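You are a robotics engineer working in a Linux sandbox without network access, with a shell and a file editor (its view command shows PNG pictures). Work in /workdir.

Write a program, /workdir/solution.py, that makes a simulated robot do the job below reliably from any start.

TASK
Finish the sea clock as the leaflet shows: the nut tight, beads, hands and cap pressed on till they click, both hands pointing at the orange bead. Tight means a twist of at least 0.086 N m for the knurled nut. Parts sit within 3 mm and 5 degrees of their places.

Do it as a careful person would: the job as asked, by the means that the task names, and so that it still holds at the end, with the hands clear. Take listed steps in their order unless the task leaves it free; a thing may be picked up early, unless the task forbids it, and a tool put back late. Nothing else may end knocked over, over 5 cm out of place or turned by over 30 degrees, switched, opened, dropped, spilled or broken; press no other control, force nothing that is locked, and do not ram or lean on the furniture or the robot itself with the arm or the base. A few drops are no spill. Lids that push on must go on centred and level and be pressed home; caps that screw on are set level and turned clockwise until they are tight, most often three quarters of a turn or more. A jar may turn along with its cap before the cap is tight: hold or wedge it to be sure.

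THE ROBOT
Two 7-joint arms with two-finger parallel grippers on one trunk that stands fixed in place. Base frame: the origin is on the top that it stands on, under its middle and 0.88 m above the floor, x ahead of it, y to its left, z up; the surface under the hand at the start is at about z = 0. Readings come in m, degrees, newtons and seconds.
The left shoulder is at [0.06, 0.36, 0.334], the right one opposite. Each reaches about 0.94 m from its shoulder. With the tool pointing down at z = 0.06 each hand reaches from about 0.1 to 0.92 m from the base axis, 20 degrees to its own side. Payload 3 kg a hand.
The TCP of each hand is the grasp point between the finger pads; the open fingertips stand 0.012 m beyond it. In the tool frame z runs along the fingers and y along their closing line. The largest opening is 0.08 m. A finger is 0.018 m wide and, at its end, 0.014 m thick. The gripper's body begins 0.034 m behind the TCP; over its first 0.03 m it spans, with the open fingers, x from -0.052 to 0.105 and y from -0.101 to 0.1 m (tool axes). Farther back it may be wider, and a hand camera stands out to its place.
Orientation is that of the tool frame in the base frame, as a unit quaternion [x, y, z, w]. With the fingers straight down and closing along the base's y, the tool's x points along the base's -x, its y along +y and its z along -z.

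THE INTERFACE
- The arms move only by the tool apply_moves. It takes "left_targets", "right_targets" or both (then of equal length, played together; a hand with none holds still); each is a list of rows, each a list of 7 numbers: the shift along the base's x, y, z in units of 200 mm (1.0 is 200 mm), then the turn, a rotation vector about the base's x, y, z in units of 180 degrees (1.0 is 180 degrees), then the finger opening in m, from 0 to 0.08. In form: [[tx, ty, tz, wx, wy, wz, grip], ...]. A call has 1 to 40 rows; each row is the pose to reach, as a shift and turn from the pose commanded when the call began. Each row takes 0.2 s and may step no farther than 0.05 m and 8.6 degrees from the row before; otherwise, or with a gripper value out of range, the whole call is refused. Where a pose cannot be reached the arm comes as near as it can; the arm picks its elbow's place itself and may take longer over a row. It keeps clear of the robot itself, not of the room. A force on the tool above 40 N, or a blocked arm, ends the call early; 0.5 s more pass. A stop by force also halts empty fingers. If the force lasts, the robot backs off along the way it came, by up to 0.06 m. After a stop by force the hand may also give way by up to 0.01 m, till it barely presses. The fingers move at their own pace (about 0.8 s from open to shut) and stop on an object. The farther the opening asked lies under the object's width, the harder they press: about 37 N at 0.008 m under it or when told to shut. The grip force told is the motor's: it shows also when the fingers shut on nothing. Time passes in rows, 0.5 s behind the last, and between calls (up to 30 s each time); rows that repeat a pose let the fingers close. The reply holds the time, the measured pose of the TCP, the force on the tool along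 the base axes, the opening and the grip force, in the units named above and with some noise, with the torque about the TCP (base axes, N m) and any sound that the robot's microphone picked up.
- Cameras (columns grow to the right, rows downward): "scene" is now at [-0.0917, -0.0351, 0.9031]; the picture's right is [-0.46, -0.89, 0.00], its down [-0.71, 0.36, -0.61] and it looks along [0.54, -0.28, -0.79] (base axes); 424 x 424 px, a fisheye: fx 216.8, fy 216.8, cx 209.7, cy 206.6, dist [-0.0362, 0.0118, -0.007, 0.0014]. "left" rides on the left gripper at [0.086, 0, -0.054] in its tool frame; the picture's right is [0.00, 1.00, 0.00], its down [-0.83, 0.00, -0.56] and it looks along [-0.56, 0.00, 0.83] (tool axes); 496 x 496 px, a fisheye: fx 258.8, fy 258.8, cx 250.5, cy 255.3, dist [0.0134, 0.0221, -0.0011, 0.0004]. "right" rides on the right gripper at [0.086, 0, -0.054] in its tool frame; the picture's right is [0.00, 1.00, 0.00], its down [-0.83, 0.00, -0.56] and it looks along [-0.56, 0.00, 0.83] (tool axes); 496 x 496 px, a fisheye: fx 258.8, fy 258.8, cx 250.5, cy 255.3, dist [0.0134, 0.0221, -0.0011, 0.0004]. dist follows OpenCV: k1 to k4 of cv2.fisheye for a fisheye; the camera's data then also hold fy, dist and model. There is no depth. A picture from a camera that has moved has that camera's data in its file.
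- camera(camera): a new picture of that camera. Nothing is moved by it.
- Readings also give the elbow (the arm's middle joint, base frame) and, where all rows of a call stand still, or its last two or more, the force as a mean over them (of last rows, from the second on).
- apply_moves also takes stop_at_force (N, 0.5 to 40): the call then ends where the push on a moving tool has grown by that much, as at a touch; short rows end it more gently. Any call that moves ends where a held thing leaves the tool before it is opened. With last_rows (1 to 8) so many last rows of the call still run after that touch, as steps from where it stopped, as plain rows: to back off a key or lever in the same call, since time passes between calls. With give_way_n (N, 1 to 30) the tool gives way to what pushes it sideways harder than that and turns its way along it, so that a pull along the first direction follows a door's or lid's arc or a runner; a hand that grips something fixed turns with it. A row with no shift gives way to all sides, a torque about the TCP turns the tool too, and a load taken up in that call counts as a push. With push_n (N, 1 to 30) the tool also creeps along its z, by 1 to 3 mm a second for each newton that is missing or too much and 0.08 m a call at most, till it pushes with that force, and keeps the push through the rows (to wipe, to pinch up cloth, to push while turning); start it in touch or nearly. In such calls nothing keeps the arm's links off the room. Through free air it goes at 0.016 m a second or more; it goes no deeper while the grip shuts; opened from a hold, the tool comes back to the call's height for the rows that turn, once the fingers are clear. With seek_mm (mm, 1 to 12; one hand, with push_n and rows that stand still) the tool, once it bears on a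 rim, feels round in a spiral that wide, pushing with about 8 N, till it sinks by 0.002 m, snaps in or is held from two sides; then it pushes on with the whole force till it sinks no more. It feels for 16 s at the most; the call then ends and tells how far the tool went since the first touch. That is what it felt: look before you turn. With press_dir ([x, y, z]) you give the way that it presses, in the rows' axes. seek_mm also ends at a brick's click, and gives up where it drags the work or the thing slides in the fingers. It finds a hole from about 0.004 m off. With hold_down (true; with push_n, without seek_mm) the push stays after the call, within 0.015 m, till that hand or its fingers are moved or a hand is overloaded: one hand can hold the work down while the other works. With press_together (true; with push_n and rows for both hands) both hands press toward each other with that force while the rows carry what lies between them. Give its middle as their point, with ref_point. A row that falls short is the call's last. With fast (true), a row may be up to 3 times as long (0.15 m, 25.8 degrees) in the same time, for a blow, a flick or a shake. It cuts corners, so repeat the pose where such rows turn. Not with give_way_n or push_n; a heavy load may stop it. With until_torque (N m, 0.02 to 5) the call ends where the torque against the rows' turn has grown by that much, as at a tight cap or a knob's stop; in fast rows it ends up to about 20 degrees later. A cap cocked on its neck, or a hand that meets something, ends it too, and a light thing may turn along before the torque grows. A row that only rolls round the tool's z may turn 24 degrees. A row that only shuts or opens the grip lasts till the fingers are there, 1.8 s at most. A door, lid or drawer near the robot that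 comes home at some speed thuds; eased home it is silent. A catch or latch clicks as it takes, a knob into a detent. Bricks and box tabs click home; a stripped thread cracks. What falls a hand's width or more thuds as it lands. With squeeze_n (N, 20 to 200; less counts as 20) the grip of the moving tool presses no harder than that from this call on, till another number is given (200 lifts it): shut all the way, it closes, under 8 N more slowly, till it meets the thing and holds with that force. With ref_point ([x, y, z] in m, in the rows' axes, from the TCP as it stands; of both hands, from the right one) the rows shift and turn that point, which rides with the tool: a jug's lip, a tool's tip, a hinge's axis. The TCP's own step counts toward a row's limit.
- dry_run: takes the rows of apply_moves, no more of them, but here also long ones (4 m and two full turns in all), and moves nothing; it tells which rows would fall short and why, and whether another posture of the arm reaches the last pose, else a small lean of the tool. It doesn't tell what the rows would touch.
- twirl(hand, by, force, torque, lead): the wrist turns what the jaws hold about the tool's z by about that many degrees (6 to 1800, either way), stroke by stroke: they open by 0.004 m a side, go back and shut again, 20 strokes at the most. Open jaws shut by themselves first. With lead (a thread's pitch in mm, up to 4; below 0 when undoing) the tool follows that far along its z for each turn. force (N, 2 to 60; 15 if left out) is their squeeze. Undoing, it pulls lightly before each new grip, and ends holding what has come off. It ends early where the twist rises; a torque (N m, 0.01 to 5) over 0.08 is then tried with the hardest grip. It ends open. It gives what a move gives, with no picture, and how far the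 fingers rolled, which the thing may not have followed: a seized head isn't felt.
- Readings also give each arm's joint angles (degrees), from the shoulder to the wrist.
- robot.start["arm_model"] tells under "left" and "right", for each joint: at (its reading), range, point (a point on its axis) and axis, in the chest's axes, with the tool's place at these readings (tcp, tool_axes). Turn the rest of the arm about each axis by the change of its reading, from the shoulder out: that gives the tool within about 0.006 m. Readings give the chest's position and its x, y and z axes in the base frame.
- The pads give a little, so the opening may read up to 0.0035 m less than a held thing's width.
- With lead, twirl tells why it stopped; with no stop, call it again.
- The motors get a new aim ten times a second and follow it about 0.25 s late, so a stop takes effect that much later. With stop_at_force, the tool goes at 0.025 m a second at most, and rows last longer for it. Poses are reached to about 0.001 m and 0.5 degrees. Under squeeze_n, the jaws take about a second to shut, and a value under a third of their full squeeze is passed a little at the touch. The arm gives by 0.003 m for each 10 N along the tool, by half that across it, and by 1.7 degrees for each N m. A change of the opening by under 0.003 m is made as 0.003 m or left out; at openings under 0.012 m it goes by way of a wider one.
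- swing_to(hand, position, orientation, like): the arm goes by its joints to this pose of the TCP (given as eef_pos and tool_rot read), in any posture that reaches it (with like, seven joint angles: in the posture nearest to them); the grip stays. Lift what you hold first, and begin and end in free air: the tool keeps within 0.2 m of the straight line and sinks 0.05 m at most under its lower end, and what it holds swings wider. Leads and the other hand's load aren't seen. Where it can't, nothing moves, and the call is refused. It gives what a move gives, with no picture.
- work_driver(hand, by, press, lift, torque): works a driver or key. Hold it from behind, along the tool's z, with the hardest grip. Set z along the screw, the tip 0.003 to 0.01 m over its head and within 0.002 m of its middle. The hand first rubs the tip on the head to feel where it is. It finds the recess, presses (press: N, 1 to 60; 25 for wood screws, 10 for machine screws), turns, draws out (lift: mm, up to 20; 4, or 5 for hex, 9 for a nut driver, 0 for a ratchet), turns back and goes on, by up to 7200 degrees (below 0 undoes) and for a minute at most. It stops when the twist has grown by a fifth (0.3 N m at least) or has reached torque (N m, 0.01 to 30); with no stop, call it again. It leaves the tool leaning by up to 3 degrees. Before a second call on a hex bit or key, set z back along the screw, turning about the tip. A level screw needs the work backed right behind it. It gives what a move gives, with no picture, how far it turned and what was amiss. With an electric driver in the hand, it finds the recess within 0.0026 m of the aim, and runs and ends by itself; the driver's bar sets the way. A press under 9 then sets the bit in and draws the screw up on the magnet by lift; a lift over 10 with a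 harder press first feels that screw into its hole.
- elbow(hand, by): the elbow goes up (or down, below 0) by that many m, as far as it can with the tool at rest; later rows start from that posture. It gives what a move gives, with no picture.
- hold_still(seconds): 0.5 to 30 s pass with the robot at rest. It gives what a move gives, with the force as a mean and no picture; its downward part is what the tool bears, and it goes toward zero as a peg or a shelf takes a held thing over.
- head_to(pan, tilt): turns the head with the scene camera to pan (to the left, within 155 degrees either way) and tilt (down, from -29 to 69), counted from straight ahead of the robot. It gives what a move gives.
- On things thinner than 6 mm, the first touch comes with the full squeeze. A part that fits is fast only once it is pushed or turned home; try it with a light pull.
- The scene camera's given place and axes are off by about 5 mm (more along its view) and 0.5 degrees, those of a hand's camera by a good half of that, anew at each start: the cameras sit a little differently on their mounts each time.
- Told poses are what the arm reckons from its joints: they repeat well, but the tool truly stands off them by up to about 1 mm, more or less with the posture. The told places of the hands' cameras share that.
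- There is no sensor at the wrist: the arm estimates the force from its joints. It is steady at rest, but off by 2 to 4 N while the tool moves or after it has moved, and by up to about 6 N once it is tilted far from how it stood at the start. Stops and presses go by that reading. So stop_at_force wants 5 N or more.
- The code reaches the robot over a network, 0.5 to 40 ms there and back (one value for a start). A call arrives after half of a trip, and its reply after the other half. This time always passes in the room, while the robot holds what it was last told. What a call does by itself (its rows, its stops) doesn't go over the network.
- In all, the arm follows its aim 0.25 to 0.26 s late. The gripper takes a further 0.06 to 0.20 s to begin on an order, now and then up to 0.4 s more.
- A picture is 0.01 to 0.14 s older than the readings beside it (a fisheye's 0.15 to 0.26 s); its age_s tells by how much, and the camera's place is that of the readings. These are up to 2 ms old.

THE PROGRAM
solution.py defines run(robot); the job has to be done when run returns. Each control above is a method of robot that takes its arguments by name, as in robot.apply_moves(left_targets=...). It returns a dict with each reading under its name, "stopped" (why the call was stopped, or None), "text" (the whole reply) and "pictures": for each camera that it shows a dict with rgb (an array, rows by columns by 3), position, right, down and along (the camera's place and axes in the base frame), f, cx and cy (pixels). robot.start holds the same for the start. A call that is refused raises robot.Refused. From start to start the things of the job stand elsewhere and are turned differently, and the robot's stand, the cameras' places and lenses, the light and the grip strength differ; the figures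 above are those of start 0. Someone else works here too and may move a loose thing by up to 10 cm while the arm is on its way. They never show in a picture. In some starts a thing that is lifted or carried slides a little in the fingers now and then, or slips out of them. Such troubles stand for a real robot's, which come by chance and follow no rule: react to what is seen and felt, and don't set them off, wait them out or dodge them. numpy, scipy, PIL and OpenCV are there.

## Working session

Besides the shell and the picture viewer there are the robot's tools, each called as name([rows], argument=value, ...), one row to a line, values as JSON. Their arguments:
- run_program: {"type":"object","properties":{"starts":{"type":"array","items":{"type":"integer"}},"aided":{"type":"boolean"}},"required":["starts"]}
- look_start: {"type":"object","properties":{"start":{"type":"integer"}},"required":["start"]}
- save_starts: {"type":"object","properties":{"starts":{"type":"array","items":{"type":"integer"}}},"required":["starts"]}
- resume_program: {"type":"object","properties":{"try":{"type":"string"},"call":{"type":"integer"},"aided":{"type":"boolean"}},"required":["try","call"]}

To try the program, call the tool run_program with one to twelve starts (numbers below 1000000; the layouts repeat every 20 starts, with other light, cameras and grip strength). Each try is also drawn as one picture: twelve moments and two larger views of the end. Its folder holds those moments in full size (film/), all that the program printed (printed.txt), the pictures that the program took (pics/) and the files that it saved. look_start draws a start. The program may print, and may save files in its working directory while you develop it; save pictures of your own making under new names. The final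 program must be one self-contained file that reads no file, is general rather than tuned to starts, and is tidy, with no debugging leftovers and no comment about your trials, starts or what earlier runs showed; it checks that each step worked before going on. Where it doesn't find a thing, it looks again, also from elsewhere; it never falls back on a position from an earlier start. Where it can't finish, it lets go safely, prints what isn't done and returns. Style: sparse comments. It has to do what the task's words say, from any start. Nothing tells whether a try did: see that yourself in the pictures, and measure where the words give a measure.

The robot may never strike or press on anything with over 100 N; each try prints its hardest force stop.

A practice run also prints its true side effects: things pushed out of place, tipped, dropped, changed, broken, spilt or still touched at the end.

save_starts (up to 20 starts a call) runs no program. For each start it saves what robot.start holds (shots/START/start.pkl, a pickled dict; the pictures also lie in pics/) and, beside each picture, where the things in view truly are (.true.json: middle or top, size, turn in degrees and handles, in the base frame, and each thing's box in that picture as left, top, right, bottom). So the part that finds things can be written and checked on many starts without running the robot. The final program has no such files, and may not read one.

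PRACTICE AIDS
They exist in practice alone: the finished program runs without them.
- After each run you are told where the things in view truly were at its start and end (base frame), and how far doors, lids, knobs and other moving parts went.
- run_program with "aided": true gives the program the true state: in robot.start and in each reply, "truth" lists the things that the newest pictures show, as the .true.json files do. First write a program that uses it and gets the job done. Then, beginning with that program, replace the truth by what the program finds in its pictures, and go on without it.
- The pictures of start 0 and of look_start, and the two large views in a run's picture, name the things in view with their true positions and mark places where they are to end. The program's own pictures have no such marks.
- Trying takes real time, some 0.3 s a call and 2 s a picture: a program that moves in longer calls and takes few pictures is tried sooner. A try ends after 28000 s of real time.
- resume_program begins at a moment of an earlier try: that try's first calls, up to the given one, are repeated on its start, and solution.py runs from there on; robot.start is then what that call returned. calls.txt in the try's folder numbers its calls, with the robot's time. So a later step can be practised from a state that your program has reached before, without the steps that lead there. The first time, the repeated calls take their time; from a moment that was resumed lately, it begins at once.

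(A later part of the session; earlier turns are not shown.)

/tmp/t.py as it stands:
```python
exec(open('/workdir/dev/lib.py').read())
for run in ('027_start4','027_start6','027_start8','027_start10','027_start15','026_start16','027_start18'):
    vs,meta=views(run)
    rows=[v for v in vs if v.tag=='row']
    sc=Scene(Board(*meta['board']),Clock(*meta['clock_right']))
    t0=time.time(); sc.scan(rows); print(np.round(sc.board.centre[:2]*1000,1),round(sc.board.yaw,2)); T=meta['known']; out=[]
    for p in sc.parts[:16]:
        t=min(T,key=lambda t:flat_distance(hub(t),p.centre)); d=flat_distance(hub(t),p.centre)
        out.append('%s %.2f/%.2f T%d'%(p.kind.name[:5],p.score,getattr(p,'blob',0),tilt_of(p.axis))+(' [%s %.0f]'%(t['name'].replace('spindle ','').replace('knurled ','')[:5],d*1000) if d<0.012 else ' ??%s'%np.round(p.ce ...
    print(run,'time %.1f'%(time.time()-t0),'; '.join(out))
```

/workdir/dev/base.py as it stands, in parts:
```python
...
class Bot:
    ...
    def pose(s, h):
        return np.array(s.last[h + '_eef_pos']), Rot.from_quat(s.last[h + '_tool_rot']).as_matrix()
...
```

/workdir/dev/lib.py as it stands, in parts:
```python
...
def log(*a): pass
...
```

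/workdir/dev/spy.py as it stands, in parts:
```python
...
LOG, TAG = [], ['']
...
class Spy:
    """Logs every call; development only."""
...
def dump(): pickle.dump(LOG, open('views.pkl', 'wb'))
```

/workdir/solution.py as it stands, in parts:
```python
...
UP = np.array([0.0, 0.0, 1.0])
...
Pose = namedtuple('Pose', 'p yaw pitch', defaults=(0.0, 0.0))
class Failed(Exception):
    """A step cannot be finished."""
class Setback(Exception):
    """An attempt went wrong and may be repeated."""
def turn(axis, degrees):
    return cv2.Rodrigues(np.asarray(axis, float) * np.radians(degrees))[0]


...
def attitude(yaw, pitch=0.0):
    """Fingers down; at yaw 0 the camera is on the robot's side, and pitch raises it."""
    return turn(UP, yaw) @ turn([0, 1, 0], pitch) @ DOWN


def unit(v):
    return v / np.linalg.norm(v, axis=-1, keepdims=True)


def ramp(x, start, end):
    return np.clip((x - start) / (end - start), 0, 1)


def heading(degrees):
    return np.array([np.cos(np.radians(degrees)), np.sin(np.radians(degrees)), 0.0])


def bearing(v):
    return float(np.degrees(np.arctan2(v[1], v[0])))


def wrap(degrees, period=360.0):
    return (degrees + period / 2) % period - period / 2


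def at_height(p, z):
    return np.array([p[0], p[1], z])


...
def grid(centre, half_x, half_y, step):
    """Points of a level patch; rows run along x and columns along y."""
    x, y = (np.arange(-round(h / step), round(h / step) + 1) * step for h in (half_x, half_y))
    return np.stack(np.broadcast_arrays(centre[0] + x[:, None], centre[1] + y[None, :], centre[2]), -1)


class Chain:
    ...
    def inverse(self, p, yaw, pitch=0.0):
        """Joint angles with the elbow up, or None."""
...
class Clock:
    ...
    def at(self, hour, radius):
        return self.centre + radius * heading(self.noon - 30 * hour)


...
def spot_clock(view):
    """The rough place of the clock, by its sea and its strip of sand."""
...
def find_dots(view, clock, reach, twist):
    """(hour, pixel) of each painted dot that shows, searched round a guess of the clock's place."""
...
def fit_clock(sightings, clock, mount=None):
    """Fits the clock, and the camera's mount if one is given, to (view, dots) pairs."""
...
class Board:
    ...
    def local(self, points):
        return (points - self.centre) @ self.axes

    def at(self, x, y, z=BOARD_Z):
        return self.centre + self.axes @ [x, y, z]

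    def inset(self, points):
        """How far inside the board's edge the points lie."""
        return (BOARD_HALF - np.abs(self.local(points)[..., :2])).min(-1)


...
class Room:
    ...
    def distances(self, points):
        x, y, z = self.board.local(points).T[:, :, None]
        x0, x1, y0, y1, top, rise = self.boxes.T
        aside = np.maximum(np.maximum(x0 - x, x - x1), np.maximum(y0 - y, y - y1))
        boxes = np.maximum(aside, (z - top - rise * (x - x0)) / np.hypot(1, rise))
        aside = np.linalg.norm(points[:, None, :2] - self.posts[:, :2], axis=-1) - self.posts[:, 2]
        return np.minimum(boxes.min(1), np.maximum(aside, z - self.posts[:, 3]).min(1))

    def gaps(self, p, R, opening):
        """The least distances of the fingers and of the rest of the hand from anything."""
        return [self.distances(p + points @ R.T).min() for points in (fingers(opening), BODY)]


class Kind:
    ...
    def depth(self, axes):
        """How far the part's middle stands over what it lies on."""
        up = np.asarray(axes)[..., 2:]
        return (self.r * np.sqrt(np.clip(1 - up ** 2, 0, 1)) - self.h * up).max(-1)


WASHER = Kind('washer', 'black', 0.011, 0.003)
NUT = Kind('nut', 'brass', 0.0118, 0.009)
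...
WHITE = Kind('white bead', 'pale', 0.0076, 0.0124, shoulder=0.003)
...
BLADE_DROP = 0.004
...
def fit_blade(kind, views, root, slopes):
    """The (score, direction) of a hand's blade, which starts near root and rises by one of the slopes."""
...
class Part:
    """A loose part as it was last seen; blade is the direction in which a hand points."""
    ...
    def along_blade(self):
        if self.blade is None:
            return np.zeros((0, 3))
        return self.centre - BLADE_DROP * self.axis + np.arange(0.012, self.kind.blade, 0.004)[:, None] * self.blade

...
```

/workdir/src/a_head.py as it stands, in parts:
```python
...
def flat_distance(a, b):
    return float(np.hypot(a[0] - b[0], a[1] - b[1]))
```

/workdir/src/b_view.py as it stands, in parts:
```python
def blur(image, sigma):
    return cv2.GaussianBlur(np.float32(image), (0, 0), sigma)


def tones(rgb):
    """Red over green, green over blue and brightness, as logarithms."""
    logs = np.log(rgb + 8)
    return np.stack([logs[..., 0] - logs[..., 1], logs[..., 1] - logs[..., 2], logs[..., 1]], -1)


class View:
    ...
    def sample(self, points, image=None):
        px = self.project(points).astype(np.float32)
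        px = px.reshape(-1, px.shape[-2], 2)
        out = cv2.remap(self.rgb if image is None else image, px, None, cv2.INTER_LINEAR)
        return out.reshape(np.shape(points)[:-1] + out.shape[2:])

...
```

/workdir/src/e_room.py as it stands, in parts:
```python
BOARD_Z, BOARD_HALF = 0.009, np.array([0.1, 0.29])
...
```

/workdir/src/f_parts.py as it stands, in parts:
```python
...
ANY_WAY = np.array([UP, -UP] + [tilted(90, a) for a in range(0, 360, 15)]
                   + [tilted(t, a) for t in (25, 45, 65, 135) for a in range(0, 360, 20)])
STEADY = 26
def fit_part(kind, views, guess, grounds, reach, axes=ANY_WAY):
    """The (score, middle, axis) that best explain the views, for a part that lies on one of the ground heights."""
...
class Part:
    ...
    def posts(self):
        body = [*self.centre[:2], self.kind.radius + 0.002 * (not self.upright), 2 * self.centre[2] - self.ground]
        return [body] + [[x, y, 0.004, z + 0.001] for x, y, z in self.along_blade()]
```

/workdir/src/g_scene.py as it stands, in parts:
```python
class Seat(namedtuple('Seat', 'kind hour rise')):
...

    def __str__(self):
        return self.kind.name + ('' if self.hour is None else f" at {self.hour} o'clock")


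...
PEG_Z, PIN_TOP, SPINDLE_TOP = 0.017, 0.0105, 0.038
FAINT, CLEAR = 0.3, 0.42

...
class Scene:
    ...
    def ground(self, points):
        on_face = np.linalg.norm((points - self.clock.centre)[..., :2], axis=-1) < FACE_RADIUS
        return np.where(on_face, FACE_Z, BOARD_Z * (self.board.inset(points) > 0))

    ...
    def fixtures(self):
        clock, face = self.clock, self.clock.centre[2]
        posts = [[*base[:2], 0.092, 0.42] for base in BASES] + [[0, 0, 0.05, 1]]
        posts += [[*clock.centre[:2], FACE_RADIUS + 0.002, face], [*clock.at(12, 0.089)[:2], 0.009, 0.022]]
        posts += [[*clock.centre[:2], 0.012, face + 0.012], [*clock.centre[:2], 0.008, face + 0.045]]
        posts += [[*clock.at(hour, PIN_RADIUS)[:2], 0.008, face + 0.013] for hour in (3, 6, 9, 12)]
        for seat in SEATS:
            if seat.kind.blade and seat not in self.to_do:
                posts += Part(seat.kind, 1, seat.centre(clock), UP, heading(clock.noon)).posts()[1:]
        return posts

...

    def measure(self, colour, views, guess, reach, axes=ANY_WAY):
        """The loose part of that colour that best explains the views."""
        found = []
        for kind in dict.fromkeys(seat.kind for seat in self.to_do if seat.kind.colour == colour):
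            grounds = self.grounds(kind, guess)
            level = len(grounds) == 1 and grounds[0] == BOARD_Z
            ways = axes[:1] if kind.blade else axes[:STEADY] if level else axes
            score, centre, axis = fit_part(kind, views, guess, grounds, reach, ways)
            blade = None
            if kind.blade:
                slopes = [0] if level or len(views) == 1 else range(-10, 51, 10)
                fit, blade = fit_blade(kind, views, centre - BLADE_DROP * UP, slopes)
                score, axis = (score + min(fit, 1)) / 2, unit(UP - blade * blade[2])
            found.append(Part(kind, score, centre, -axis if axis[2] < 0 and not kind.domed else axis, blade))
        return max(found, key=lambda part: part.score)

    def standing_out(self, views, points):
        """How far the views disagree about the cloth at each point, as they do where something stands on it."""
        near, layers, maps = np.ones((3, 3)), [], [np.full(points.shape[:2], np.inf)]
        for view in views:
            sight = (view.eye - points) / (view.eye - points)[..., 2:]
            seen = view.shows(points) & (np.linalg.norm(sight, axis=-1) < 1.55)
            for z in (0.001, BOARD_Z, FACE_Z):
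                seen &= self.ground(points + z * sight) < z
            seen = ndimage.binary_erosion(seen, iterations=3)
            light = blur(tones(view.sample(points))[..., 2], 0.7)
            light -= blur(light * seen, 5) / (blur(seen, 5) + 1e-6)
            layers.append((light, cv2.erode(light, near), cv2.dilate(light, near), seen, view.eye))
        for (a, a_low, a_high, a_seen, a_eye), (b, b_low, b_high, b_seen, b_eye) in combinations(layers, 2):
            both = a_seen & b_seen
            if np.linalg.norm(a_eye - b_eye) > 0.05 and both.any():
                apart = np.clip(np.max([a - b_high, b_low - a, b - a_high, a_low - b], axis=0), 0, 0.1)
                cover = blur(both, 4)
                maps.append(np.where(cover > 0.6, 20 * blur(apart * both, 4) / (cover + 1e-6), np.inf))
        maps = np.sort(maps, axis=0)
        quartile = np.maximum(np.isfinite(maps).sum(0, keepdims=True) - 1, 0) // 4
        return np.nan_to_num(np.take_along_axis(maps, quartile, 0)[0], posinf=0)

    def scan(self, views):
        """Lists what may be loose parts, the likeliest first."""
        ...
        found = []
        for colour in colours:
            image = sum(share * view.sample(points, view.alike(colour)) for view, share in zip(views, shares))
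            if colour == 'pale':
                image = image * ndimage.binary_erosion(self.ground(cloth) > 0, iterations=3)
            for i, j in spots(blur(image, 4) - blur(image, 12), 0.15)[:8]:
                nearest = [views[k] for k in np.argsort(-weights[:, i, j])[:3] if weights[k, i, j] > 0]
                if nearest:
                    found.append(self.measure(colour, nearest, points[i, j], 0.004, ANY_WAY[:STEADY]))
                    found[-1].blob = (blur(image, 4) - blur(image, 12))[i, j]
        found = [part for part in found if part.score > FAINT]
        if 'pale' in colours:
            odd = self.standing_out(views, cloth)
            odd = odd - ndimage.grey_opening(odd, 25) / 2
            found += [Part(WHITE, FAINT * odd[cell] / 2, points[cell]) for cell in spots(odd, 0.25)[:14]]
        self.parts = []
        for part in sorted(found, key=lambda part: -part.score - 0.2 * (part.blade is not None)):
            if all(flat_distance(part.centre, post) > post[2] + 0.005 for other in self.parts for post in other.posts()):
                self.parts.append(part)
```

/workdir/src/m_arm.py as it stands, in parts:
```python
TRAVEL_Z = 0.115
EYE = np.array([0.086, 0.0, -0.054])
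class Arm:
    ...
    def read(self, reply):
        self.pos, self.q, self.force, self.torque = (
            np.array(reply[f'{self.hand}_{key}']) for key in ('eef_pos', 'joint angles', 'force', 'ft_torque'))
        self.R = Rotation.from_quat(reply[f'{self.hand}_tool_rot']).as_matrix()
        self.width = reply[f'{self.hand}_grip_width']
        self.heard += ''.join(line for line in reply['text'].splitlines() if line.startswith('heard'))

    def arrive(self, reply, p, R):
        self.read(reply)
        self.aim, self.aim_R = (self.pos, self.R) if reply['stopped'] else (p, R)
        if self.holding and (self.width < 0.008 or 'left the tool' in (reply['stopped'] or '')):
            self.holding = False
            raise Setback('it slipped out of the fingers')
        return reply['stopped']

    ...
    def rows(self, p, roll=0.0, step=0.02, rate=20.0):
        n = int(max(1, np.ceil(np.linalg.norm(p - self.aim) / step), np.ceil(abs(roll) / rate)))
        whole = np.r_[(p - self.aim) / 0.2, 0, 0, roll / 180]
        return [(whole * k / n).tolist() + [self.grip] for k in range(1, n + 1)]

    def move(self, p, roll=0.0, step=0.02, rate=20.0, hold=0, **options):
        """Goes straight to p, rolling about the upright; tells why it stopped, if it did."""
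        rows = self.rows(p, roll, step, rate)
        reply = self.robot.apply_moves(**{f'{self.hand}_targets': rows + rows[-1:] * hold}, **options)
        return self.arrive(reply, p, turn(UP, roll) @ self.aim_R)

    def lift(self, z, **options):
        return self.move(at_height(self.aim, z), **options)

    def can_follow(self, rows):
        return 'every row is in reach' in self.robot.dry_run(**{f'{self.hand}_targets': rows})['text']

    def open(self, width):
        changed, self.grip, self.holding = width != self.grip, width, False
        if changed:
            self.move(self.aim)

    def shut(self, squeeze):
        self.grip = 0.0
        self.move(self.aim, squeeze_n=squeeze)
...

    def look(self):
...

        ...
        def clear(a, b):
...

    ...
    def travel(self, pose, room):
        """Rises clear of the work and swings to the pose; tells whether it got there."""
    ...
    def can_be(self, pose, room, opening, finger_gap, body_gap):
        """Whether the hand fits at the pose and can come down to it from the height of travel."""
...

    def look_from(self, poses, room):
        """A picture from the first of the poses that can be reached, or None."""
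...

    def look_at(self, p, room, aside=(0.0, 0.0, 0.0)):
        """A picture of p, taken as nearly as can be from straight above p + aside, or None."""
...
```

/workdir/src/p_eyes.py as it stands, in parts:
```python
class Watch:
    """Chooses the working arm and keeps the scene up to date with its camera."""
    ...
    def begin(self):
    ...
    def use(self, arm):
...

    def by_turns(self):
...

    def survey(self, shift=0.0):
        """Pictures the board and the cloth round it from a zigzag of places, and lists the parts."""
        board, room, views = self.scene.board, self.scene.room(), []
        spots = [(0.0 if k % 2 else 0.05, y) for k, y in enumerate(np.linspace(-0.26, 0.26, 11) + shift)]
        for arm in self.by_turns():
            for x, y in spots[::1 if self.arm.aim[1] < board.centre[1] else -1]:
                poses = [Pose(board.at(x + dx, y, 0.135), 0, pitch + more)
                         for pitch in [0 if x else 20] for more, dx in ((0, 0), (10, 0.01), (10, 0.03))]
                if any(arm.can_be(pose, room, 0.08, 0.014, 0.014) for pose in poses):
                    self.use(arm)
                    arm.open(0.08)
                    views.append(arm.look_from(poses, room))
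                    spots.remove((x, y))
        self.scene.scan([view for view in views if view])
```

```bash
cd /workdir; python - <<'E'
s=open('src/g_scene.py').read()
s=s.replace("FAINT, CLEAR = 0.3, 0.42","FAINT, CLEAR = 0.3, 0.48")
s=s.replace("+ [[0, 0, 0.05, 1]]","+ [[0, 0, 0.05, 1], [0, 0, 0.075, 0.03]]")
s=s.replace("def measure(self, colour, views, guess, reach, axes=ANY_WAY):","def measure(self, colour, views, guess, reach, rough=False):")
s=s.replace('''            grounds = self.grounds(kind, guess)
            level = len(grounds) == 1 and grounds[0] == BOARD_Z
            ways = axes[:1] if kind.blade else axes[:STEADY] if level else axes
            score, centre, axis = fit_part(kind, views, guess, grounds, reach, ways)
''','''            if kind.blade and rough:
                guess = fit_part(kind, views, guess, [self.ground(guess)], 0.6 * kind.blade, ANY_WAY[:1])[1]
            grounds = self.grounds(kind, guess)
            level = list(grounds) == [BOARD_Z]
            axes = ANY_WAY[:1] if kind.blade else ANY_WAY[:STEADY] if level or rough else ANY_WAY
            score, centre, axis = fit_part(kind, views, guess, grounds, reach, axes)
''')
s=s.replace("found.append(self.measure(colour, nearest, points[i, j], 0.004, ANY_WAY[:STEADY]))\n                    found[-1].blob = (blur(image, 4) - blur(image, 12))[i, j]\n","found.append(self.measure(colour, nearest, points[i, j], 0.004, rough=True))\n")
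s=s.replace('''            if all(flat_distance(part.centre, post) > post[2] + 0.005 for other in self.parts for post in other.posts()):
''','''            rivals = [other for other in self.parts if other.score > CLEAR or other.kind.colour == part.kind.colour]
            if all(flat_distance(part.centre, post) > post[2] + 0.005 for other in rivals for post in other.posts()):
''')
s=s.replace("light = blur(tones(view.sample(points))[..., 2], 0.7)","light = blur(np.log(view.sample(points).mean(-1) + 8), 0.9)")
open('src/g_scene.py','w').write(s)
E
sed -i "s#%.2f/%.2f T%d'%(p.kind.name\[:5\],p.score,getattr(p,'blob',0),#%.2f T%d'%(p.kind.name[:5],p.score,#; s# print(np.round(sc.board.centre.*yaw,2));##; s#sc.parts\[:16\]#sc.parts[:19]#" /tmp/t.py; python /tmp/t.py
```

```text
027_start4 time 7.0 long  0.90 T0 [long  1]; white 0.96 T0 [white 0]; orang 0.89 T0 [orang 0]; short 0.62 T0 [short 1]; white 0.80 T0 [white 1]; washe 0.77 T0 [washe 1]; nut 0.73 T0 [nut 1]; white 0.66 T0 [white 1]; white 0.18 T0 ??[193 288]; white 0.17 T0 ??[179  74]; white 0.14 T0 ??[179 -95]; white 0.13 T0 [cap 4]; white 0.12 T0 ??[351 291]; white 0.12 T0 ??[ 154 -339]; white 0.08 T0 ??[ 151 -305]; white 0.08 T0 ??[318 301]; white 0.08 T0 ??[ 159 -378]; white 0.07 T0 ??[ 168 -208]; white 0.07 T0 ??[150  32]
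027_start6 time 6.0 long  0.86 T0 [long  1]; white 0.91 T0 [white 1]; white 0.87 T0 [white 0]; short 0.63 T0 [short 1]; nut 0.81 T0 [nut 0]; orang 0.75 T0 [orang 1]; washe 0.73 T0 [washe 1]; white 0.63 T0 [white 1]; short 0.33 T20 ??[399 245]; cap 0.30 T90 ??[384 268]; white 0.17 T0 [cap 2]; white 0.15 T0 ??[179  78]; white 0.09 T0 ??[179 -99]; white 0.08 T0 ??[184 288]; white 0.08 T0 ??[337 339]; white 0.08 T0 ??[236 287]; white 0.07 T0 ??[120   4]; white 0.07 T0 ??[298 287]; white 0.06 T0 ??[127  24]
027_start8 time 6.6 long  0.89 T0 [long  1]; white 0.94 T0 [white 1]; short 0.68 T20 [short 3]; orang 0.81 T0 [orang 1]; white 0.77 T0 [white 1]; washe 0.73 T0 [washe 1]; nut 0.70 T0 [nut 1]; cap 0.60 T0 [cap 1]; washe 0.34 T90 ??[204   0]; white 0.15 T0 ??[179 -17]; white 0.15 T0 ??[ 59 -95]; white 0.12 T0 ??[248 334]; white 0.11 T0 ??[319 290]; white 0.10 T0 ??[353 291]; white 0.10 T0 ??[ 166 -206]; white 0.09 T0 ??[ 170 -191]; white 0.08 T0 ??[ 170 -118]; white 0.08 T0 ??[ 162 -322]; white 0.08 T0 [white 8]
027_start10 time 8.2 long  0.85 T0 [long  1]; white 1.03 T0 [white 1]; white 1.03 T0 [white 1]; short 0.69 T0 [short 1]; washe 0.81 T0 [washe 1]; orang 0.80 T0 [orang 1]; cap 0.76 T0 [cap 2]; nut 0.65 T0 [nut 2]; short 0.43 T50 [white 6]; white 0.25 T0 ??[178 130]; white 0.23 T0 ??[168 318]; white 0.17 T0 ??[164 582]; white 0.15 T0 [white 4]; white 0.14 T0 ??[118 627]; white 0.13 T0 ??[178 584]; white 0.12 T0 ??[353 590]; white 0.10 T0 ??[431 609]; white 0.09 T0 ??[ 86 -16]; white 0.08 T0 ??[194 -91]
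027_start15 time 6.5 long  0.88 T0 [long  1]; white 0.89 T0 [white 0]; short 0.63 T0 [short 1]; cap 0.83 T0 [white 2]; orang 0.79 T0 [orang 1]; washe 0.68 T0 [washe 1]; nut 0.64 T0 [nut 2]; cap 0.59 T0 [cap 1]; white 0.24 T0 ??[ 178 -153]; white 0.15 T0 [white 5]; white 0.13 T0 [white 12]; white 0.11 T0 ??[346 290]; white 0.09 T0 ??[325 290]; white 0.09 T0 ??[ 165 -208]; white 0.08 T0 ??[ 149 -306]; white 0.07 T0 ??[183 289]; white 0.07 T0 ??[385 290]; white 0.06 T0 ??[ 161 -396]; white 0.06 T0 ??[ 155 -252]
026_start16 time 6.7 long  0.89 T0 [long  1]; short 0.75 T0 [short 1]; nut 0.83 T0 [nut 1]; washe 0.76 T0 [washe 1]; cap 0.76 T0 [white 1]; white 0.75 T0 [white 1]; orang 0.65 T0 [orang 1]; cap 0.55 T0 [cap 0]; white 0.16 T0 ??[325 290]; white 0.15 T0 [white 1]; white 0.12 T0 ??[171 238]; white 0.11 T0 ??[209 292]; white 0.11 T0 ??[ 160 -394]; white 0.08 T0 ??[186 290]; white 0.06 T0 ??[355 291]; white 0.05 T0 ??[394 317]; white 0.05 T0 ??[267 290]; white 0.05 T0 ??[ 149 -309]; white 0.05 T0 ??[345 356]
027_start18 time 7.0 long  0.87 T0 [long  1]; white 0.98 T0 [white 1]; short 0.74 T0 [short 1]; white 0.94 T0 [white 1]; orang 0.92 T90 [orang 3]; white 0.88 T0 [white 1]; washe 0.84 T0 [washe 0]; nut 0.82 T0 [nut 1]; short 0.49 T20 ??[ 366 -309]; short 0.39 T30 ??[399 244]; short 0.37 T20 ??[398 260]; cap 0.34 T90 ??[385 266]; white 0.20 T0 ??[354 291]; white 0.16 T0 ??[ 158 -397]; white 0.13 T0 [cap 3]; white 0.09 T0 ??[ 152 -240]; white 0.08 T0 ??[386 291]; white 0.07 T0 ??[233 287]; white 0.06 T0 ??[ 151 -305]
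```

```bash
cd /workdir; cat > src/n_plan.py <<'E'


PITCHES = (0, 15, -15, 30, -25, 45, -32)
YAWS = range(-180, 180, 15)
FINGER_GAP, BODY_GAP = 0.0008, 0.004
Plan = namedtuple('Plan', 'arm grasp end')


def tip_depth(pitch):
    """How far the lowest corner of a finger lies under the TCP."""
    return 0.012 * np.cos(np.radians(pitch)) + 0.009 * abs(np.sin(np.radians(pitch)))


def opening_for(kind):
    return round(float(np.hypot(2 * kind.radius, kind.height)) + 0.008, 3)


class Grasp:
    """A way to take a part from above; shift moves the fingers along their width."""

    def __init__(self, part, yaw, pitch, shift=0.0, floor=0.0):
        toe = min(0.0035 if part.upright and not pitch else 0.002, part.kind.height - 0.0045)
        z = max(part.ground + toe, floor + 0.0012) + tip_depth(pitch)
        self.part, self.opening = part, opening_for(part.kind)
        self.pose = Pose(at_height(part.centre, z) + shift * heading(yaw), yaw, pitch)

    def turned(self, yaw, pitch):
        return attitude(yaw, pitch) @ attitude(*self.pose[1:]).T

    def bringing(self, centre, yaw, pitch):
        """The hand's pose with the part's middle at centre."""
        return Pose(centre + self.turned(yaw, pitch) @ (self.pose.p - self.part.centre), yaw, pitch)

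    def lean(self, pitch):
        """By how many degrees the part is off upright with the hand at that pitch."""
        up = (self.turned(0, pitch) @ self.part.axis)[2]
        return np.degrees(np.arccos(np.clip(up if self.part.kind.domed or self.part.kind.blade else abs(up), -1, 1)))


class Planner:
    """Chooses arms and poses; those that have failed are shunned."""

    def __init__(self, watch):
        self.watch, self.scene, self.shunned = watch, watch.scene, []

    def fits(self, arm, pose, room, opening):
        return (not any(arm is other and flat_distance(pose.p, bad.p) < 0.01 and abs(wrap(pose.yaw - bad.yaw)) < 20
                        and pose.pitch == bad.pitch for other, bad in self.shunned)
                and arm.can_be(pose, room, opening, FINGER_GAP, BODY_GAP))

    def grasps(self, part, pitches):
        """(cost, grasp) for each way to take the part that leaves room for the hand, the best first."""
        room, found = self.scene.room(but=part.centre), []
        floor = min(self.scene.grounds(part.kind, part.centre))
        lying = abs(part.axis[2]) < 0.98
        base = bearing(part.axis if lying else heading(0) if part.blade is None else part.blade)
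        for roll, pitch, shift in product(YAWS, pitches, (0.0, 0.003, -0.003, 0.006, -0.006)):
            grasp = Grasp(part, base + roll, pitch, shift, floor)
            finger_gap, body_gap = room.gaps(grasp.pose.p, attitude(base + roll, pitch), grasp.opening)
            if finger_gap > FINGER_GAP and body_gap > BODY_GAP:
                skew = abs(wrap(roll, 180)) * lying
                cost = min(skew, 105 - skew) / 12 + abs(pitch) / 60 + (abs(shift) / 0.004) ** 2
                found.append((cost - min(finger_gap, 0.003) / 0.002 - min(body_gap, 0.02) / 0.008, grasp))
        now = bearing(self.watch.arm.R[:, 1]) - 90
        return sorted(found, key=lambda f: f[0] + abs(wrap(f[1].pose.yaw - now)) / 1000)

    def stances(self, seat):
        """The most upright pitch at which a seat can be worked, and the yaws open to each arm, the best first."""
        clock = self.scene.clock
        part, room = Part(seat.kind, 1, seat.centre(clock)), self.scene.room(but=seat.centre(clock))

        def cost(pose):
            R = attitude(*pose[1:])
            return flat_distance(pose.p + R @ EYE, clock.centre) - 8 * min(room.gaps(pose.p, R, 0.03)[1], 0.025)

        for pitch in PITCHES:
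            grasps = [Grasp(part, yaw, pitch, floor=clock.centre[2]) for yaw in YAWS]
            grasps.sort(key=lambda grasp: cost(grasp.pose) + abs(grasp.pose.yaw) / 2e4)
            yaws = {arm: [g.pose.yaw for g in grasps if self.fits(arm, g.pose, room, g.opening)]
                    for arm in self.watch.by_turns()}
            if any(yaws.values()):
                return pitch, {arm: ways for arm, ways in yaws.items() if ways}
        raise Failed('no arm can get at its place')

    def to_seat(self, part, seat):
        """A plan that takes the part straight to its seat, or None."""
        pitch, yaws = self.stances(seat)
        centre, room = seat.centre(self.scene.clock), self.scene.room(but=part.centre)
        grasps = self.grasps(part, [pitch]) if part.upright and part.score > CLEAR else []
        for best in (1, 99):
            for arm in yaws:
                for cost, grasp in grasps:
                    if cost < grasps[0][0] + best and self.fits(arm, grasp.pose, room, grasp.opening):
                        pointed = part.blade is not None
                        for yaw in [grasp.pose.yaw + self.scene.clock.noon - bearing(part.blade)] if pointed else yaws[arm]:
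                            end = grasp.bringing(centre, yaw, pitch)
                            if self.fits(arm, end._replace(p=end.p + 0.003 * UP), self.scene.room(but=centre), grasp.opening):
                                return Plan(arm, grasp, end)
        return None

    def free_spots(self, part, seat):
        """Places on the board from which the seat's arm could take the part, the roomiest first."""
        pitch, takers = self.stances(seat)
        board, posts = self.scene.board, self.scene.room(but=part.centre).posts
        spots = [board.at(x, y) for x in np.arange(-0.06, 0.061, 0.02) for y in np.arange(-0.25, 0.251, 0.02)]
        space = [(np.linalg.norm(posts[:, :2] - spot[:2], axis=1) - posts[:, 2]).min() for spot in spots]
        order = np.argsort([abs(board.local(spot)[0]) / 8 + flat_distance(spot, seat.centre(self.scene.clock)) / 15
                            - min(gap, 0.06) for spot, gap in zip(spots, space)])
        return [spots[k] for k in order if space[k] > 0.025 and any(
            arm.chain.inverse(at_height(spots[k], TRAVEL_Z) + 0.015 * side * unit(spots[k] - arm.chain.shoulder), 0, pitch) is not None
            for arm in takers for side in [np.sign(flat_distance(spots[k], arm.chain.shoulder) - 0.5)])][:25]

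    def lay_down(self, arm, grasp, pitch, spots):
        """A pose in which the arm can set the part down at one of the spots, or None."""
        part, room = grasp.part, self.scene.room(but=grasp.part.centre)
        for spot, yaw in product(spots, (90, -90, 0, 45, -45, 135, -135, 180)):
            Q = grasp.turned(yaw, pitch)
            laid = Part(part.kind, 1, spot + (part.kind.depth(Q @ part.axis) + 0.0005) * UP, Q @ part.axis,
                        None if part.blade is None else Q @ part.blade)
            end = grasp.bringing(laid.centre, yaw, pitch)
            end = end._replace(p=at_height(end.p, max(end.p[2], BOARD_Z + tip_depth(pitch) + 0.001)))
            blade = at_height(laid.centre, BOARD_Z + 0.004) + (laid.along_blade() - laid.centre) * [1, 1, 0]
            if (room.distances(blade) > 0.003).all() and room.gaps(end.p, attitude(yaw, pitch), 0.03)[1] > BODY_GAP:
                if self.fits(arm, end, room, grasp.opening):
                    return end
        return None

    def to_board(self, part, seat):
        """A plan that sets the part down on the board, as nearly upright as can be."""
        spots, room = self.free_spots(part, seat), self.scene.room(but=part.centre)
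        options = [(cost + max(grasp.lean(pitch) - 12, 0) / 10 + abs(pitch) / 60, grasp, pitch)
                   for cost, grasp in self.grasps(part, PITCHES) for pitch in PITCHES]
        able = {}
        for _, grasp, pitch in sorted(options, key=lambda option: option[0]):
            for arm in self.watch.by_turns():
                if (arm, grasp) not in able:
                    able[arm, grasp] = self.fits(arm, grasp.pose, room, grasp.opening)
                if able[arm, grasp] and able.get((arm, pitch), True):
                    end = self.lay_down(arm, grasp, pitch, spots)
                    if end:
                        return Plan(arm, grasp, end)
                    able[arm, pitch] = False
        raise Failed('no arm can take it where it lies')
E
python - <<'E'
s=open('/workdir/src/p_eyes.py').read()
s+='''
    def glance(self, p, aside=(0.0, 0.0, 0.0)):
        """A close picture of p, by the working arm if that can take one."""
        for arm in self.by_turns():
            if arm.chain.inverse(at_height(self.scene.board.at(0.05, self.scene.board.local(p)[1] * 0.8), TRAVEL_Z), 0, 15) is not None or arm is not self.arm:
                self.use(arm)
                arm.open(0.08)
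                view = arm.look_at(p, self.scene.room(), aside)
                if view:
                    return view
        raise Setback('no camera gets near it')

    def inspect(self, guess):
        """What lies at a guessed part's place, seen from close by, or None."""
        scene, colour, p = self.scene, guess.kind.colour, guess.centre
        views = [self.glance(p)]
        part = scene.measure(colour, views, p, 0.009, rough=guess.blade is not None)
        if not (part.upright and part.score > 0.6 and part.ground > 0.005 and scene.board.inset(part.centre) > 0.007):
            p, inward = part.centre if part.score > CLEAR else p, bearing(scene.board.centre - p)
            views += filter(None, [self.arm.look_at(p, scene.room(), 0.075 * heading(inward + a)) for a in (-110, 0, 110)])
            part = scene.measure(colour, views, p, 0.007)
        log('INSPECT', guess.kind.name, np.round(guess.centre * 1000), '%.2f' % guess.score, '->', part)
        if part.score > CLEAR:
            return part
        if colour == 'pale' and scene.board.inset(part.centre) < 0:
            odd = scene.standing_out(views, grid(at_height(part.centre, 0), 0.03, 0.03, 0.001))
            log('  odd', odd[26:35, 26:35].max(), np.median(odd[odd > 0]))
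            if odd[26:35, 26:35].max() > 0.3 + np.median(odd):
                return Part(WHITE, FAINT, at_height(part.centre, WHITE.height / 2))
        return None

    def find(self, kind):
        """A loose part of that kind, or a pale thing on the cloth that may be one."""
        parts = None
        for attempt in range(4):
            if attempt or not self.scene.parts:
                self.survey(attempt)
            parts = self.scene.parts
            guesses = [part for part in parts if part.kind.colour == kind.colour]
            for guess in sorted(guesses, key=lambda part: (part.score < CLEAR, part.kind is not kind, -part.score)):
                part = self.inspect(guess)
                parts.remove(guess)
                parts += [part] if part else []
                if part and (part.kind is kind or part.score < CLEAR):
                    return part
                if part is None and guess.score > 0.6 and not attempt:
                    break
        raise Failed('it was not found')

    def track(self, view, reach=0.005, twist=5):
        """Fits the clock afresh to a view; tells whether it showed well enough for that."""
        clock = self.scene.clock
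        for reach, twist in ((reach, twist), (0.002, 1.5)):
            dots = find_dots(view, clock, reach, twist)
            if len(dots) < 4:
                log('TRACK few dots', len(dots))
                return False
            clock, _, misses = fit_clock([(view, dots)], clock)
        log('TRACK', np.round(clock.centre * 1000, 2), round(clock.noon, 2), np.round(misses, 1))
        if (misses < 0.8).sum() < 4:
            return False
        self.scene.clock = clock
        return True

    def find_clock(self):
        """Looks at the clock from above, and from high up if it is no longer in its place."""
        for aside in (0 * UP, 0.04 * heading(0), 0.04 * heading(120), 0.04 * heading(240)):
            view = self.arm.look_at(self.scene.clock.centre, self.scene.room(), aside)
            if view and self.track(view, 0.012, 12):
                return
            high = [Pose(np.array([0.3, np.clip(self.scene.clock.centre[1], -y, y), 0.3]), 0, 25) for y in (0.15, 0)]
            view = self.arm.look_from(high, self.scene.room())
            self.scene.clock = view and spot_clock(view) or self.scene.clock
        raise Failed('the clock was lost from sight')
'''
s=s.replace("def survey(self, shift=0.0):","def survey(self, attempt=0):").replace("np.linspace(-0.26, 0.26, 11) + shift)]","np.linspace(-0.26, 0.26, 11))]").replace("(0.0 if k % 2 else 0.05, y)","(0.0 if (k + attempt) % 2 else 0.05, y)")
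s=s.replace("        self.scene.scan([view for view in views if view])\n","        self.scene.scan([view for view in views if view])\n        log('SCAN', *['\\n      %s' % part for part in self.scene.parts[:14]])\n")
open('/workdir/src/p_eyes.py','w').write(s)
s=open('/workdir/src/m_arm.py').read()
s=s.replace('''        return self.arrive(reply, p, turn(UP, roll) @ self.aim_R)
''','''        stopped = self.arrive(reply, p, turn(UP, roll) @ self.aim_R)
        if 'push_n' in options:
            self.aim = self.pos
        return stopped

    def twirl(self, by, **options):
        self.holding = False
        reply = self.robot.twirl(hand=self.hand, by=by, **options)
        self.read(reply)
        self.aim, self.aim_R, self.grip = self.pos, self.R, self.width
        return reply
''')
open('/workdir/src/m_arm.py','w').write(s)
E
cat > src/r_job.py <<'E'


THREAD_LENGTH = 0.006


class Job:
    """Puts the parts on one by one; every action is followed by a look at what it did."""

    def __init__(self, robot):
        self.watch = Watch(robot)
        self.scene = self.planner = self.held = None

    @property
    def arm(self):
        return self.watch.arm

    def go_over(self, pose):
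        """Travels to above the pose and makes sure that the way down is in reach."""
        arm = self.arm
        above = pose._replace(p=at_height(pose.p, TRAVEL_Z))
        if not (arm.travel(above, self.scene.room()) and arm.can_follow(arm.rows(pose.p))):
            self.planner.shunned.append((arm, pose))
            raise Setback('the arm does not get there')

    def pick(self, plan):
        self.watch.use(plan.arm)
        arm, grasp, scene = plan.arm, plan.grasp, self.scene
        part, p = grasp.part, grasp.pose.p
        log('PICK', arm.hand, part, np.round(p * 1000, 1), grasp.pose[1:], 'END', np.round(plan.end.p * 1000, 1), plan.end[1:])
        arm.open(grasp.opening)
        self.go_over(grasp.pose)
        arm.lift(p[2] + 0.036)
        view = arm.look()
        score, centre, _ = fit_part(part.kind, [view], part.centre, [part.ground], 0.003, part.axis[None])
        trust = 0.5 * ramp(unit(view.eye - centre)[2], 0.5, 0.7) * (score > CLEAR)
        log('NEAR', '%.2f' % score, np.round((centre - part.centre) * 1000, 1), trust)
        if part.score > CLEAR and score < 0.25:
            scene.parts = []
            raise Setback('it is no longer there')
        p = p + trust * (centre - part.centre) * [1, 1, 0]
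        arm.move(p + 0.017 * UP)
        flat_washer = part.kind is WASHER and abs(part.ground - PEG_Z) > 0.002
        if arm.move(p - 0.003 * flat_washer * UP, step=0.003, stop_at_force=7) and arm.pos[2] > p[2] + 0.003:
            self.planner.shunned.append((arm, grasp.pose))
            scene.parts = []
            raise Setback('something is under the fingers')
        if not arm.shut(20 if part.kind is WASHER else 60):
            scene.parts = []
            raise Setback('the fingers shut on nothing')
        self.held = grasp
        scene.parts.remove(part)
        if part.kind is WASHER and not flat_washer:
            scene.peg = part.centre
        arm.lift(TRAVEL_Z, step=0.01)

    def let_go(self):
        self.arm.open(self.held.opening)
        self.held = None
        self.arm.lift(TRAVEL_Z, step=0.01)

    def put_down(self, end):
        arm, grasp = self.arm, self.held
        self.go_over(end)
        arm.move(end.p + 0.016 * UP)
        arm.move(end.p, step=0.002, stop_at_force=6)
        centre = end.p + grasp.turned(*end[1:]) @ (grasp.part.centre - grasp.pose.p)
        self.let_go()
        blade = None if grasp.part.blade is None else grasp.turned(*end[1:]) @ grasp.part.blade
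        self.scene.parts.append(Part(grasp.part.kind, 2.0, centre, UP, blade))

    def fetch(self, seat):
        """Takes the seat's part, by way of the board where it has to be stood up or passed to the other arm."""
        for _ in range(7):
            part = self.watch.find(seat.kind)
            plan = self.planner.to_seat(part, seat)
            if plan:
                self.pick(plan)
                return plan.end
            plan = self.planner.to_board(part, seat)
            self.pick(plan)
            self.put_down(plan.end)
        raise Setback('it does not come to stand upright')

    def place(self, seat):
        arm, scene = self.arm, self.scene
        end = self.fetch(seat)
        arm, noon = self.arm, scene.clock.noon
        self.go_over(end)
        if not self.watch.track(arm.look()):
            self.watch.find_clock()
            self.go_over(self.held.bringing(seat.centre(scene.clock), *end[1:]))
        roll = wrap(scene.clock.noon - noon) * (seat.kind.blade > 0)
        p = self.held.bringing(seat.centre(scene.clock), end.yaw + roll, end.pitch).p
        arm.move(at_height(p, TRAVEL_Z), roll=roll)
        arm.move(p + (seat.top - seat.rise + 0.003) * UP, step=0.012)
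        self.lower(seat, p)

    def lower(self, seat, home):
        """Feels the held part down its pin, presses it home if it is a push fit, and lets go."""
        arm, loose = self.arm, {WASHER: 0.003, NUT: THREAD_LENGTH}.get(seat.kind)
        goal = home + (loose or 0.0) * UP
        arm.move(goal, step=0.002, stop_at_force=6)
        for _ in range(3):
            if 'snap' in arm.heard or arm.pos[2] < goal[2] + (0.002 if loose else -0.001):
                break
            before = arm.pos[2]
            arm.move(arm.aim, hold=2, push_n=8 if loose else 25, seek_mm=3, press_dir=[0, 0, -1])
            if before - arm.pos[2] < 0.0015:
                break
        self.let_go()

    def stand_over(self, seat, rise, opening):
        """Goes above a part on its seat, with the clock fitted afresh; gives the grasp that would take it."""
        pitch, yaws = self.planner.stances(seat)
        arm = next(iter(yaws))
        self.watch.use(arm)
        arm.open(opening)
        for _ in range(2):
            part = Part(seat.kind, 1, seat.centre(self.scene.clock) + rise * UP)
            grasp = Grasp(part, yaws[arm][0], pitch, floor=self.scene.clock.centre[2])
            if flat_distance(arm.aim, part.centre) > 0.002 or np.abs(arm.aim_R - attitude(*grasp.pose[1:])).max() > 0.02:
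                self.go_over(grasp.pose)
                if not self.watch.track(arm.look()):
                    self.watch.find_clock()
        arm.move(at_height(grasp.pose.p, TRAVEL_Z))
        return grasp

    def take_again(self, seat, rise):
        grasp = self.stand_over(seat, rise, opening_for(seat.kind))
        self.arm.move(grasp.pose.p + 0.016 * UP)
        self.arm.move(grasp.pose.p, step=0.003, stop_at_force=7)
        self.held = grasp
        if not self.arm.shut(60):
            raise Setback('the fingers shut on nothing')
        return grasp.pose.p - rise * UP

    def press(self, seat, rise):
        """Presses on the part with the fingertips, which straddle the spindle where that stands out."""
        grasp = self.stand_over(seat, rise, 0.008 if seat.kind.blade else 0.0)
        top = grasp.part.centre + (seat.kind.height / 2 + tip_depth(grasp.pose.pitch)) * UP
        self.arm.move(top + 0.004 * UP, step=0.012)
        self.arm.move(self.arm.aim, hold=24, push_n=30, press_dir=[0, 0, -1])
        self.arm.lift(TRAVEL_Z, step=0.008)

    def screw(self, seat, rise):
        self.take_again(seat, rise)
        arm = self.arm
        for _ in range(4):
            reply = arm.twirl(1080, force=15, torque=0.15, lead=1.0)
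            log(reply['text'])
        self.let_go()
        return True

    def look_at_seat(self, seat):
        """How far the part stands over its seat, or None if it is not on its pin, and how far a hand points off."""
        arm, scene, score = self.arm, self.scene, 0
        for attempt in range(3):
            centre = seat.centre(scene.clock)
            if attempt or flat_distance(arm.aim, centre) > 0.01:
                view = self.watch.glance(centre, 0.085 * heading(scene.clock.noon + 90 + 120 * attempt))
            else:
                view = arm.look()
            if self.watch.track(view):
                grounds = scene.clock.centre[2] + np.arange(seat.rise - 0.002, seat.top + 0.001, 0.0005)
                centre = seat.centre(scene.clock)
                score, found, _ = fit_part(seat.kind, [view], centre, grounds, 0, ANY_WAY[:1])
                log('SEAT', seat, '%.2f' % score, np.round((found - centre) * 1000, 1))
                if score > 0.4:
                    if not seat.kind.blade:
                        return found[2] - centre[2], 0.0
                    fit, blade = fit_blade(seat.kind, [view], found - BLADE_DROP * UP, [0])
                    log('BLADE %.2f %.1f' % (fit, wrap(bearing(blade) - scene.clock.noon)))
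                    return found[2] - centre[2], wrap(bearing(blade) - scene.clock.noon)
            elif attempt:
                self.watch.find_clock()
        return None, 0.0

    def mount(self, seat):
        fast = seat.kind is WASHER
        for attempt in range(12):
            try:
                rise, off = self.look_at_seat(seat) if attempt else (None, 0.0)
                if rise is None:
                    fast = seat.kind is WASHER
                    self.place(seat)
                elif rise > {WASHER: 0.0025, NUT: THREAD_LENGTH + 0.003}.get(seat.kind, 0.006):
                    self.lower(seat, self.take_again(seat, rise))
                elif seat.kind is NUT and (not fast or rise > 0.002):
                    fast = self.screw(seat, rise)
                elif not fast:
                    self.press(seat, rise)
                    fast = rise < 0.0015
                elif abs(off) > 2.5:
                    self.take_again(seat, 0.0)
                    self.arm.move(self.arm.aim, roll=-off, rate=3)
                    self.let_go()
                else:
                    return
            except Setback as setback:
                print(f'{seat}: {setback}')
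                log('SETBACK', seat, setback)
                self.recover(seat)
            fast = fast or seat.kind is not NUT and any('snap' in arm.heard for arm in self.watch.arms)
            for arm in self.watch.arms:
                arm.heard = ''
        raise Failed('it would not go on')

    def recover(self, seat):
        """Sets down what the hand holds and lifts the hand clear."""
        arm = self.arm
        if arm.holding:
            end = self.planner.lay_down(arm, self.held, self.held.pose.pitch, self.planner.free_spots(self.held.part, seat))
            if end:
                self.put_down(end)
        elif self.held:
            self.scene.parts = []
        self.held = None
        arm.open(max(arm.grip, 0.03))
        arm.lift(max(arm.aim[2], TRAVEL_Z), step=0.012)

    def run(self):
        self.watch.begin()
        self.scene, self.planner = self.watch.scene, Planner(self.watch)
        while self.scene.to_do:
            log('=========', self.scene.to_do[0])
            self.mount(self.scene.to_do[0])
            self.scene.to_do.pop(0)
        self.arm.travel(self.arm.rest, self.scene.room())
E
python - <<'E'
s=open('/workdir/src/g_scene.py').read()
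s=s.replace('''    def __str__(self):
        return self.kind.name''','''    @property
    def top(self):
        return SPINDLE_TOP if self.hour is None else PIN_TOP

    def __str__(self):
        return self.kind.name''')
open('/workdir/src/g_scene.py','w').write(s)
E
cat > dev/main.py <<'E'
Part.__str__ = lambda p: '%s %.2f %s T%d%s%s' % (p.kind.name, p.score, np.round(p.centre * 1000, 1).tolist(), np.degrees(np.arccos(np.clip(p.axis[2], -1, 1))), '' if p.upright else ' az %d' % bearing(p.axis), '' if p.blade is None else ' pt %.1f' % bearing(p.blade))
def finish(job):
    W = job.watch; META = {a.hand: a.mount for a in W.arms}
    if W.scene: META.update(board=(W.scene.board.centre, W.scene.board.yaw), clock_right=(W.scene.clock.centre, W.scene.clock.noon))
    LOG.append(dict(tag='meta', **META)); dump()
def run(robot):
    robot = Spy(robot)
    job = Job(robot)
    try:
        job.run()
    except (Failed, Setback) as e:
        print('FAILED', job.scene and job.scene.to_do[0], e)
    finally:
        finish(job)
E
cat > build.sh <<'E'
#!/bin/bash
cd /workdir; cat src/[a-y]_*.py dev/spy.py dev/${1:-main}.py > solution.py; python -c "import solution"
E
chmod +x build.sh; ./build.sh
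```

```text
(no output)
```

run_program(starts=[7], aided=true)

```text
start 7: the program crashed; ended at 11 s after 7 calls; force stops 0; side effects: none; picture: runs/028_start7/film.png
truly, at the start (base frame, m): clock face middle [0.248, -0.003, 0.041], turned -92.0 degrees; washer middle [0.318, 0.129, 0.019], turned -92.0 degrees; knurled nut middle [0.254, 0.147, 0.014], turned -66.0 degrees; short hand middle [0.228, -0.124, 0.014], turned 98.0 degrees; long hand middle [0.28, -0.19, 0.014], turned -92.0 degrees; spindle cap middle [0.224, -0.23, 0.015], turned -71.0 degrees; orange hour bead middle [0.301, 0.271, 0.015], turned -101.0 degrees; white hour bead middle [0.31, 0.187, 0.015], turned -103.0 degrees; white hour bead middle [0.196, 0.285, 0.015], turned 169.0 degrees; white hour bead middle [0.215, 0.247, 0.015], turned -38.0 degrees; resin stirrer head middle [0.396, 0.45, 0.299], slid to 0.0 (shut 0.0, open 0.11); resin stirrer paddle middle [0.348, 0.45, 0.184], turned to 0.0 degrees (shut 0.0, open 360.0); resin stirrer plug middle [0.673, 0.35, 0.24], turned -90.0 degrees; sea clock leaflet middle [0.51, -0.067, 0.133], turned -88.0 degrees; ink bottle middle [0.567, -0.252, 0.578], turned -100.0 degrees; paint shaker plug middle [0.673, 0.15, 0.24], turned -90.0 degrees
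truly, at the end (base frame, m): clock face middle [0.248, -0.003, 0.041], turned -92.0 degrees; washer middle [0.318, 0.129, 0.019], turned -92.0 degrees; knurled nut middle [0.254, 0.147, 0.014], turned -66.0 degrees; short hand middle [0.228, -0.124, 0.014], turned 98.0 degrees; long hand middle [0.28, -0.19, 0.014], turned -92.0 degrees; spindle cap middle [0.224, -0.23, 0.015], turned -71.0 degrees; orange hour bead middle [0.301, 0.271, 0.015], turned -101.0 degrees; white hour bead middle [0.31, 0.187, 0.015], turned -103.0 degrees; white hour bead middle [0.196, 0.285, 0.015], turned 169.0 degrees; white hour bead middle [0.215, 0.247, 0.015], turned -38.0 degrees; clock making board middle [0.244, -0.003, 0.011], turned -92.0 degrees; sea clock leaflet middle [0.51, -0.067, 0.133], turned -88.0 degrees; resin stirrer head middle [0.396, 0.45, 0.299], slid to 0.0 (shut 0.0, open 0.11); paint shaker rubber cup middle [0.453, 0.23, 0.082], slid to -0.0 (shut 0.0, open 0.004); paint shaker middle [0.453, 0.23, 0.035], turned -90.0 degrees; paint shaker plug middle [0.673, 0.15, 0.24], turned -90.0 degrees
truly, parts that move: resin stirrer head slides from 0 (shut) to 110 (open) mm: 0 at the start, 0 to 0 on the way, 0 at the end; resin stirrer paddle turns from 0 (shut) to 360 (open) degrees: 0 at the start, 0 to 0 on the way, 0 at the end; resin stirrer power switch turns from 0 (shut) to 40 (open) degrees: -0 at the start, -0 to -0 on the way, -0 at the end; paint shaker rubber cup slides from 0 (shut) to 4 (open) mm: -0 at the start, -0 to -0 on the way, -0 at the end
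  return _methods._mean(a, axis=axis, dtype=dtype,
  ret = ret.dtype.type(ret / rcount)
Traceback (most recent call last):
  File "solution.py", line 1425, in run
    job.run()
    ~~~~~~~^^
  File "solution.py", line 1371, in run
    self.watch.begin()
    ~~~~~~~~~~~~~~~~^^
  File "solution.py", line 1006, in begin
    self.calibrate()
    ~~~~~~~~~~~~~~^^
  File "solution.py", line 1038, in calibrate
    clock, mount = Clock(centre, rough_noon(views, centre)), arm.mount
                                 ~~~~~~~~~~^^^^^^^^^^^^^^^
  File "solution.py", line 233, in rough_noon
    return bearing(np.median(slopes, axis=0))
  File "solution.py", line 51, in bearing
    return float(np.degrees(np.arctan2(v[1], v[0])))
                                       ~^^^
IndexError: invalid index to scalar variable.
```

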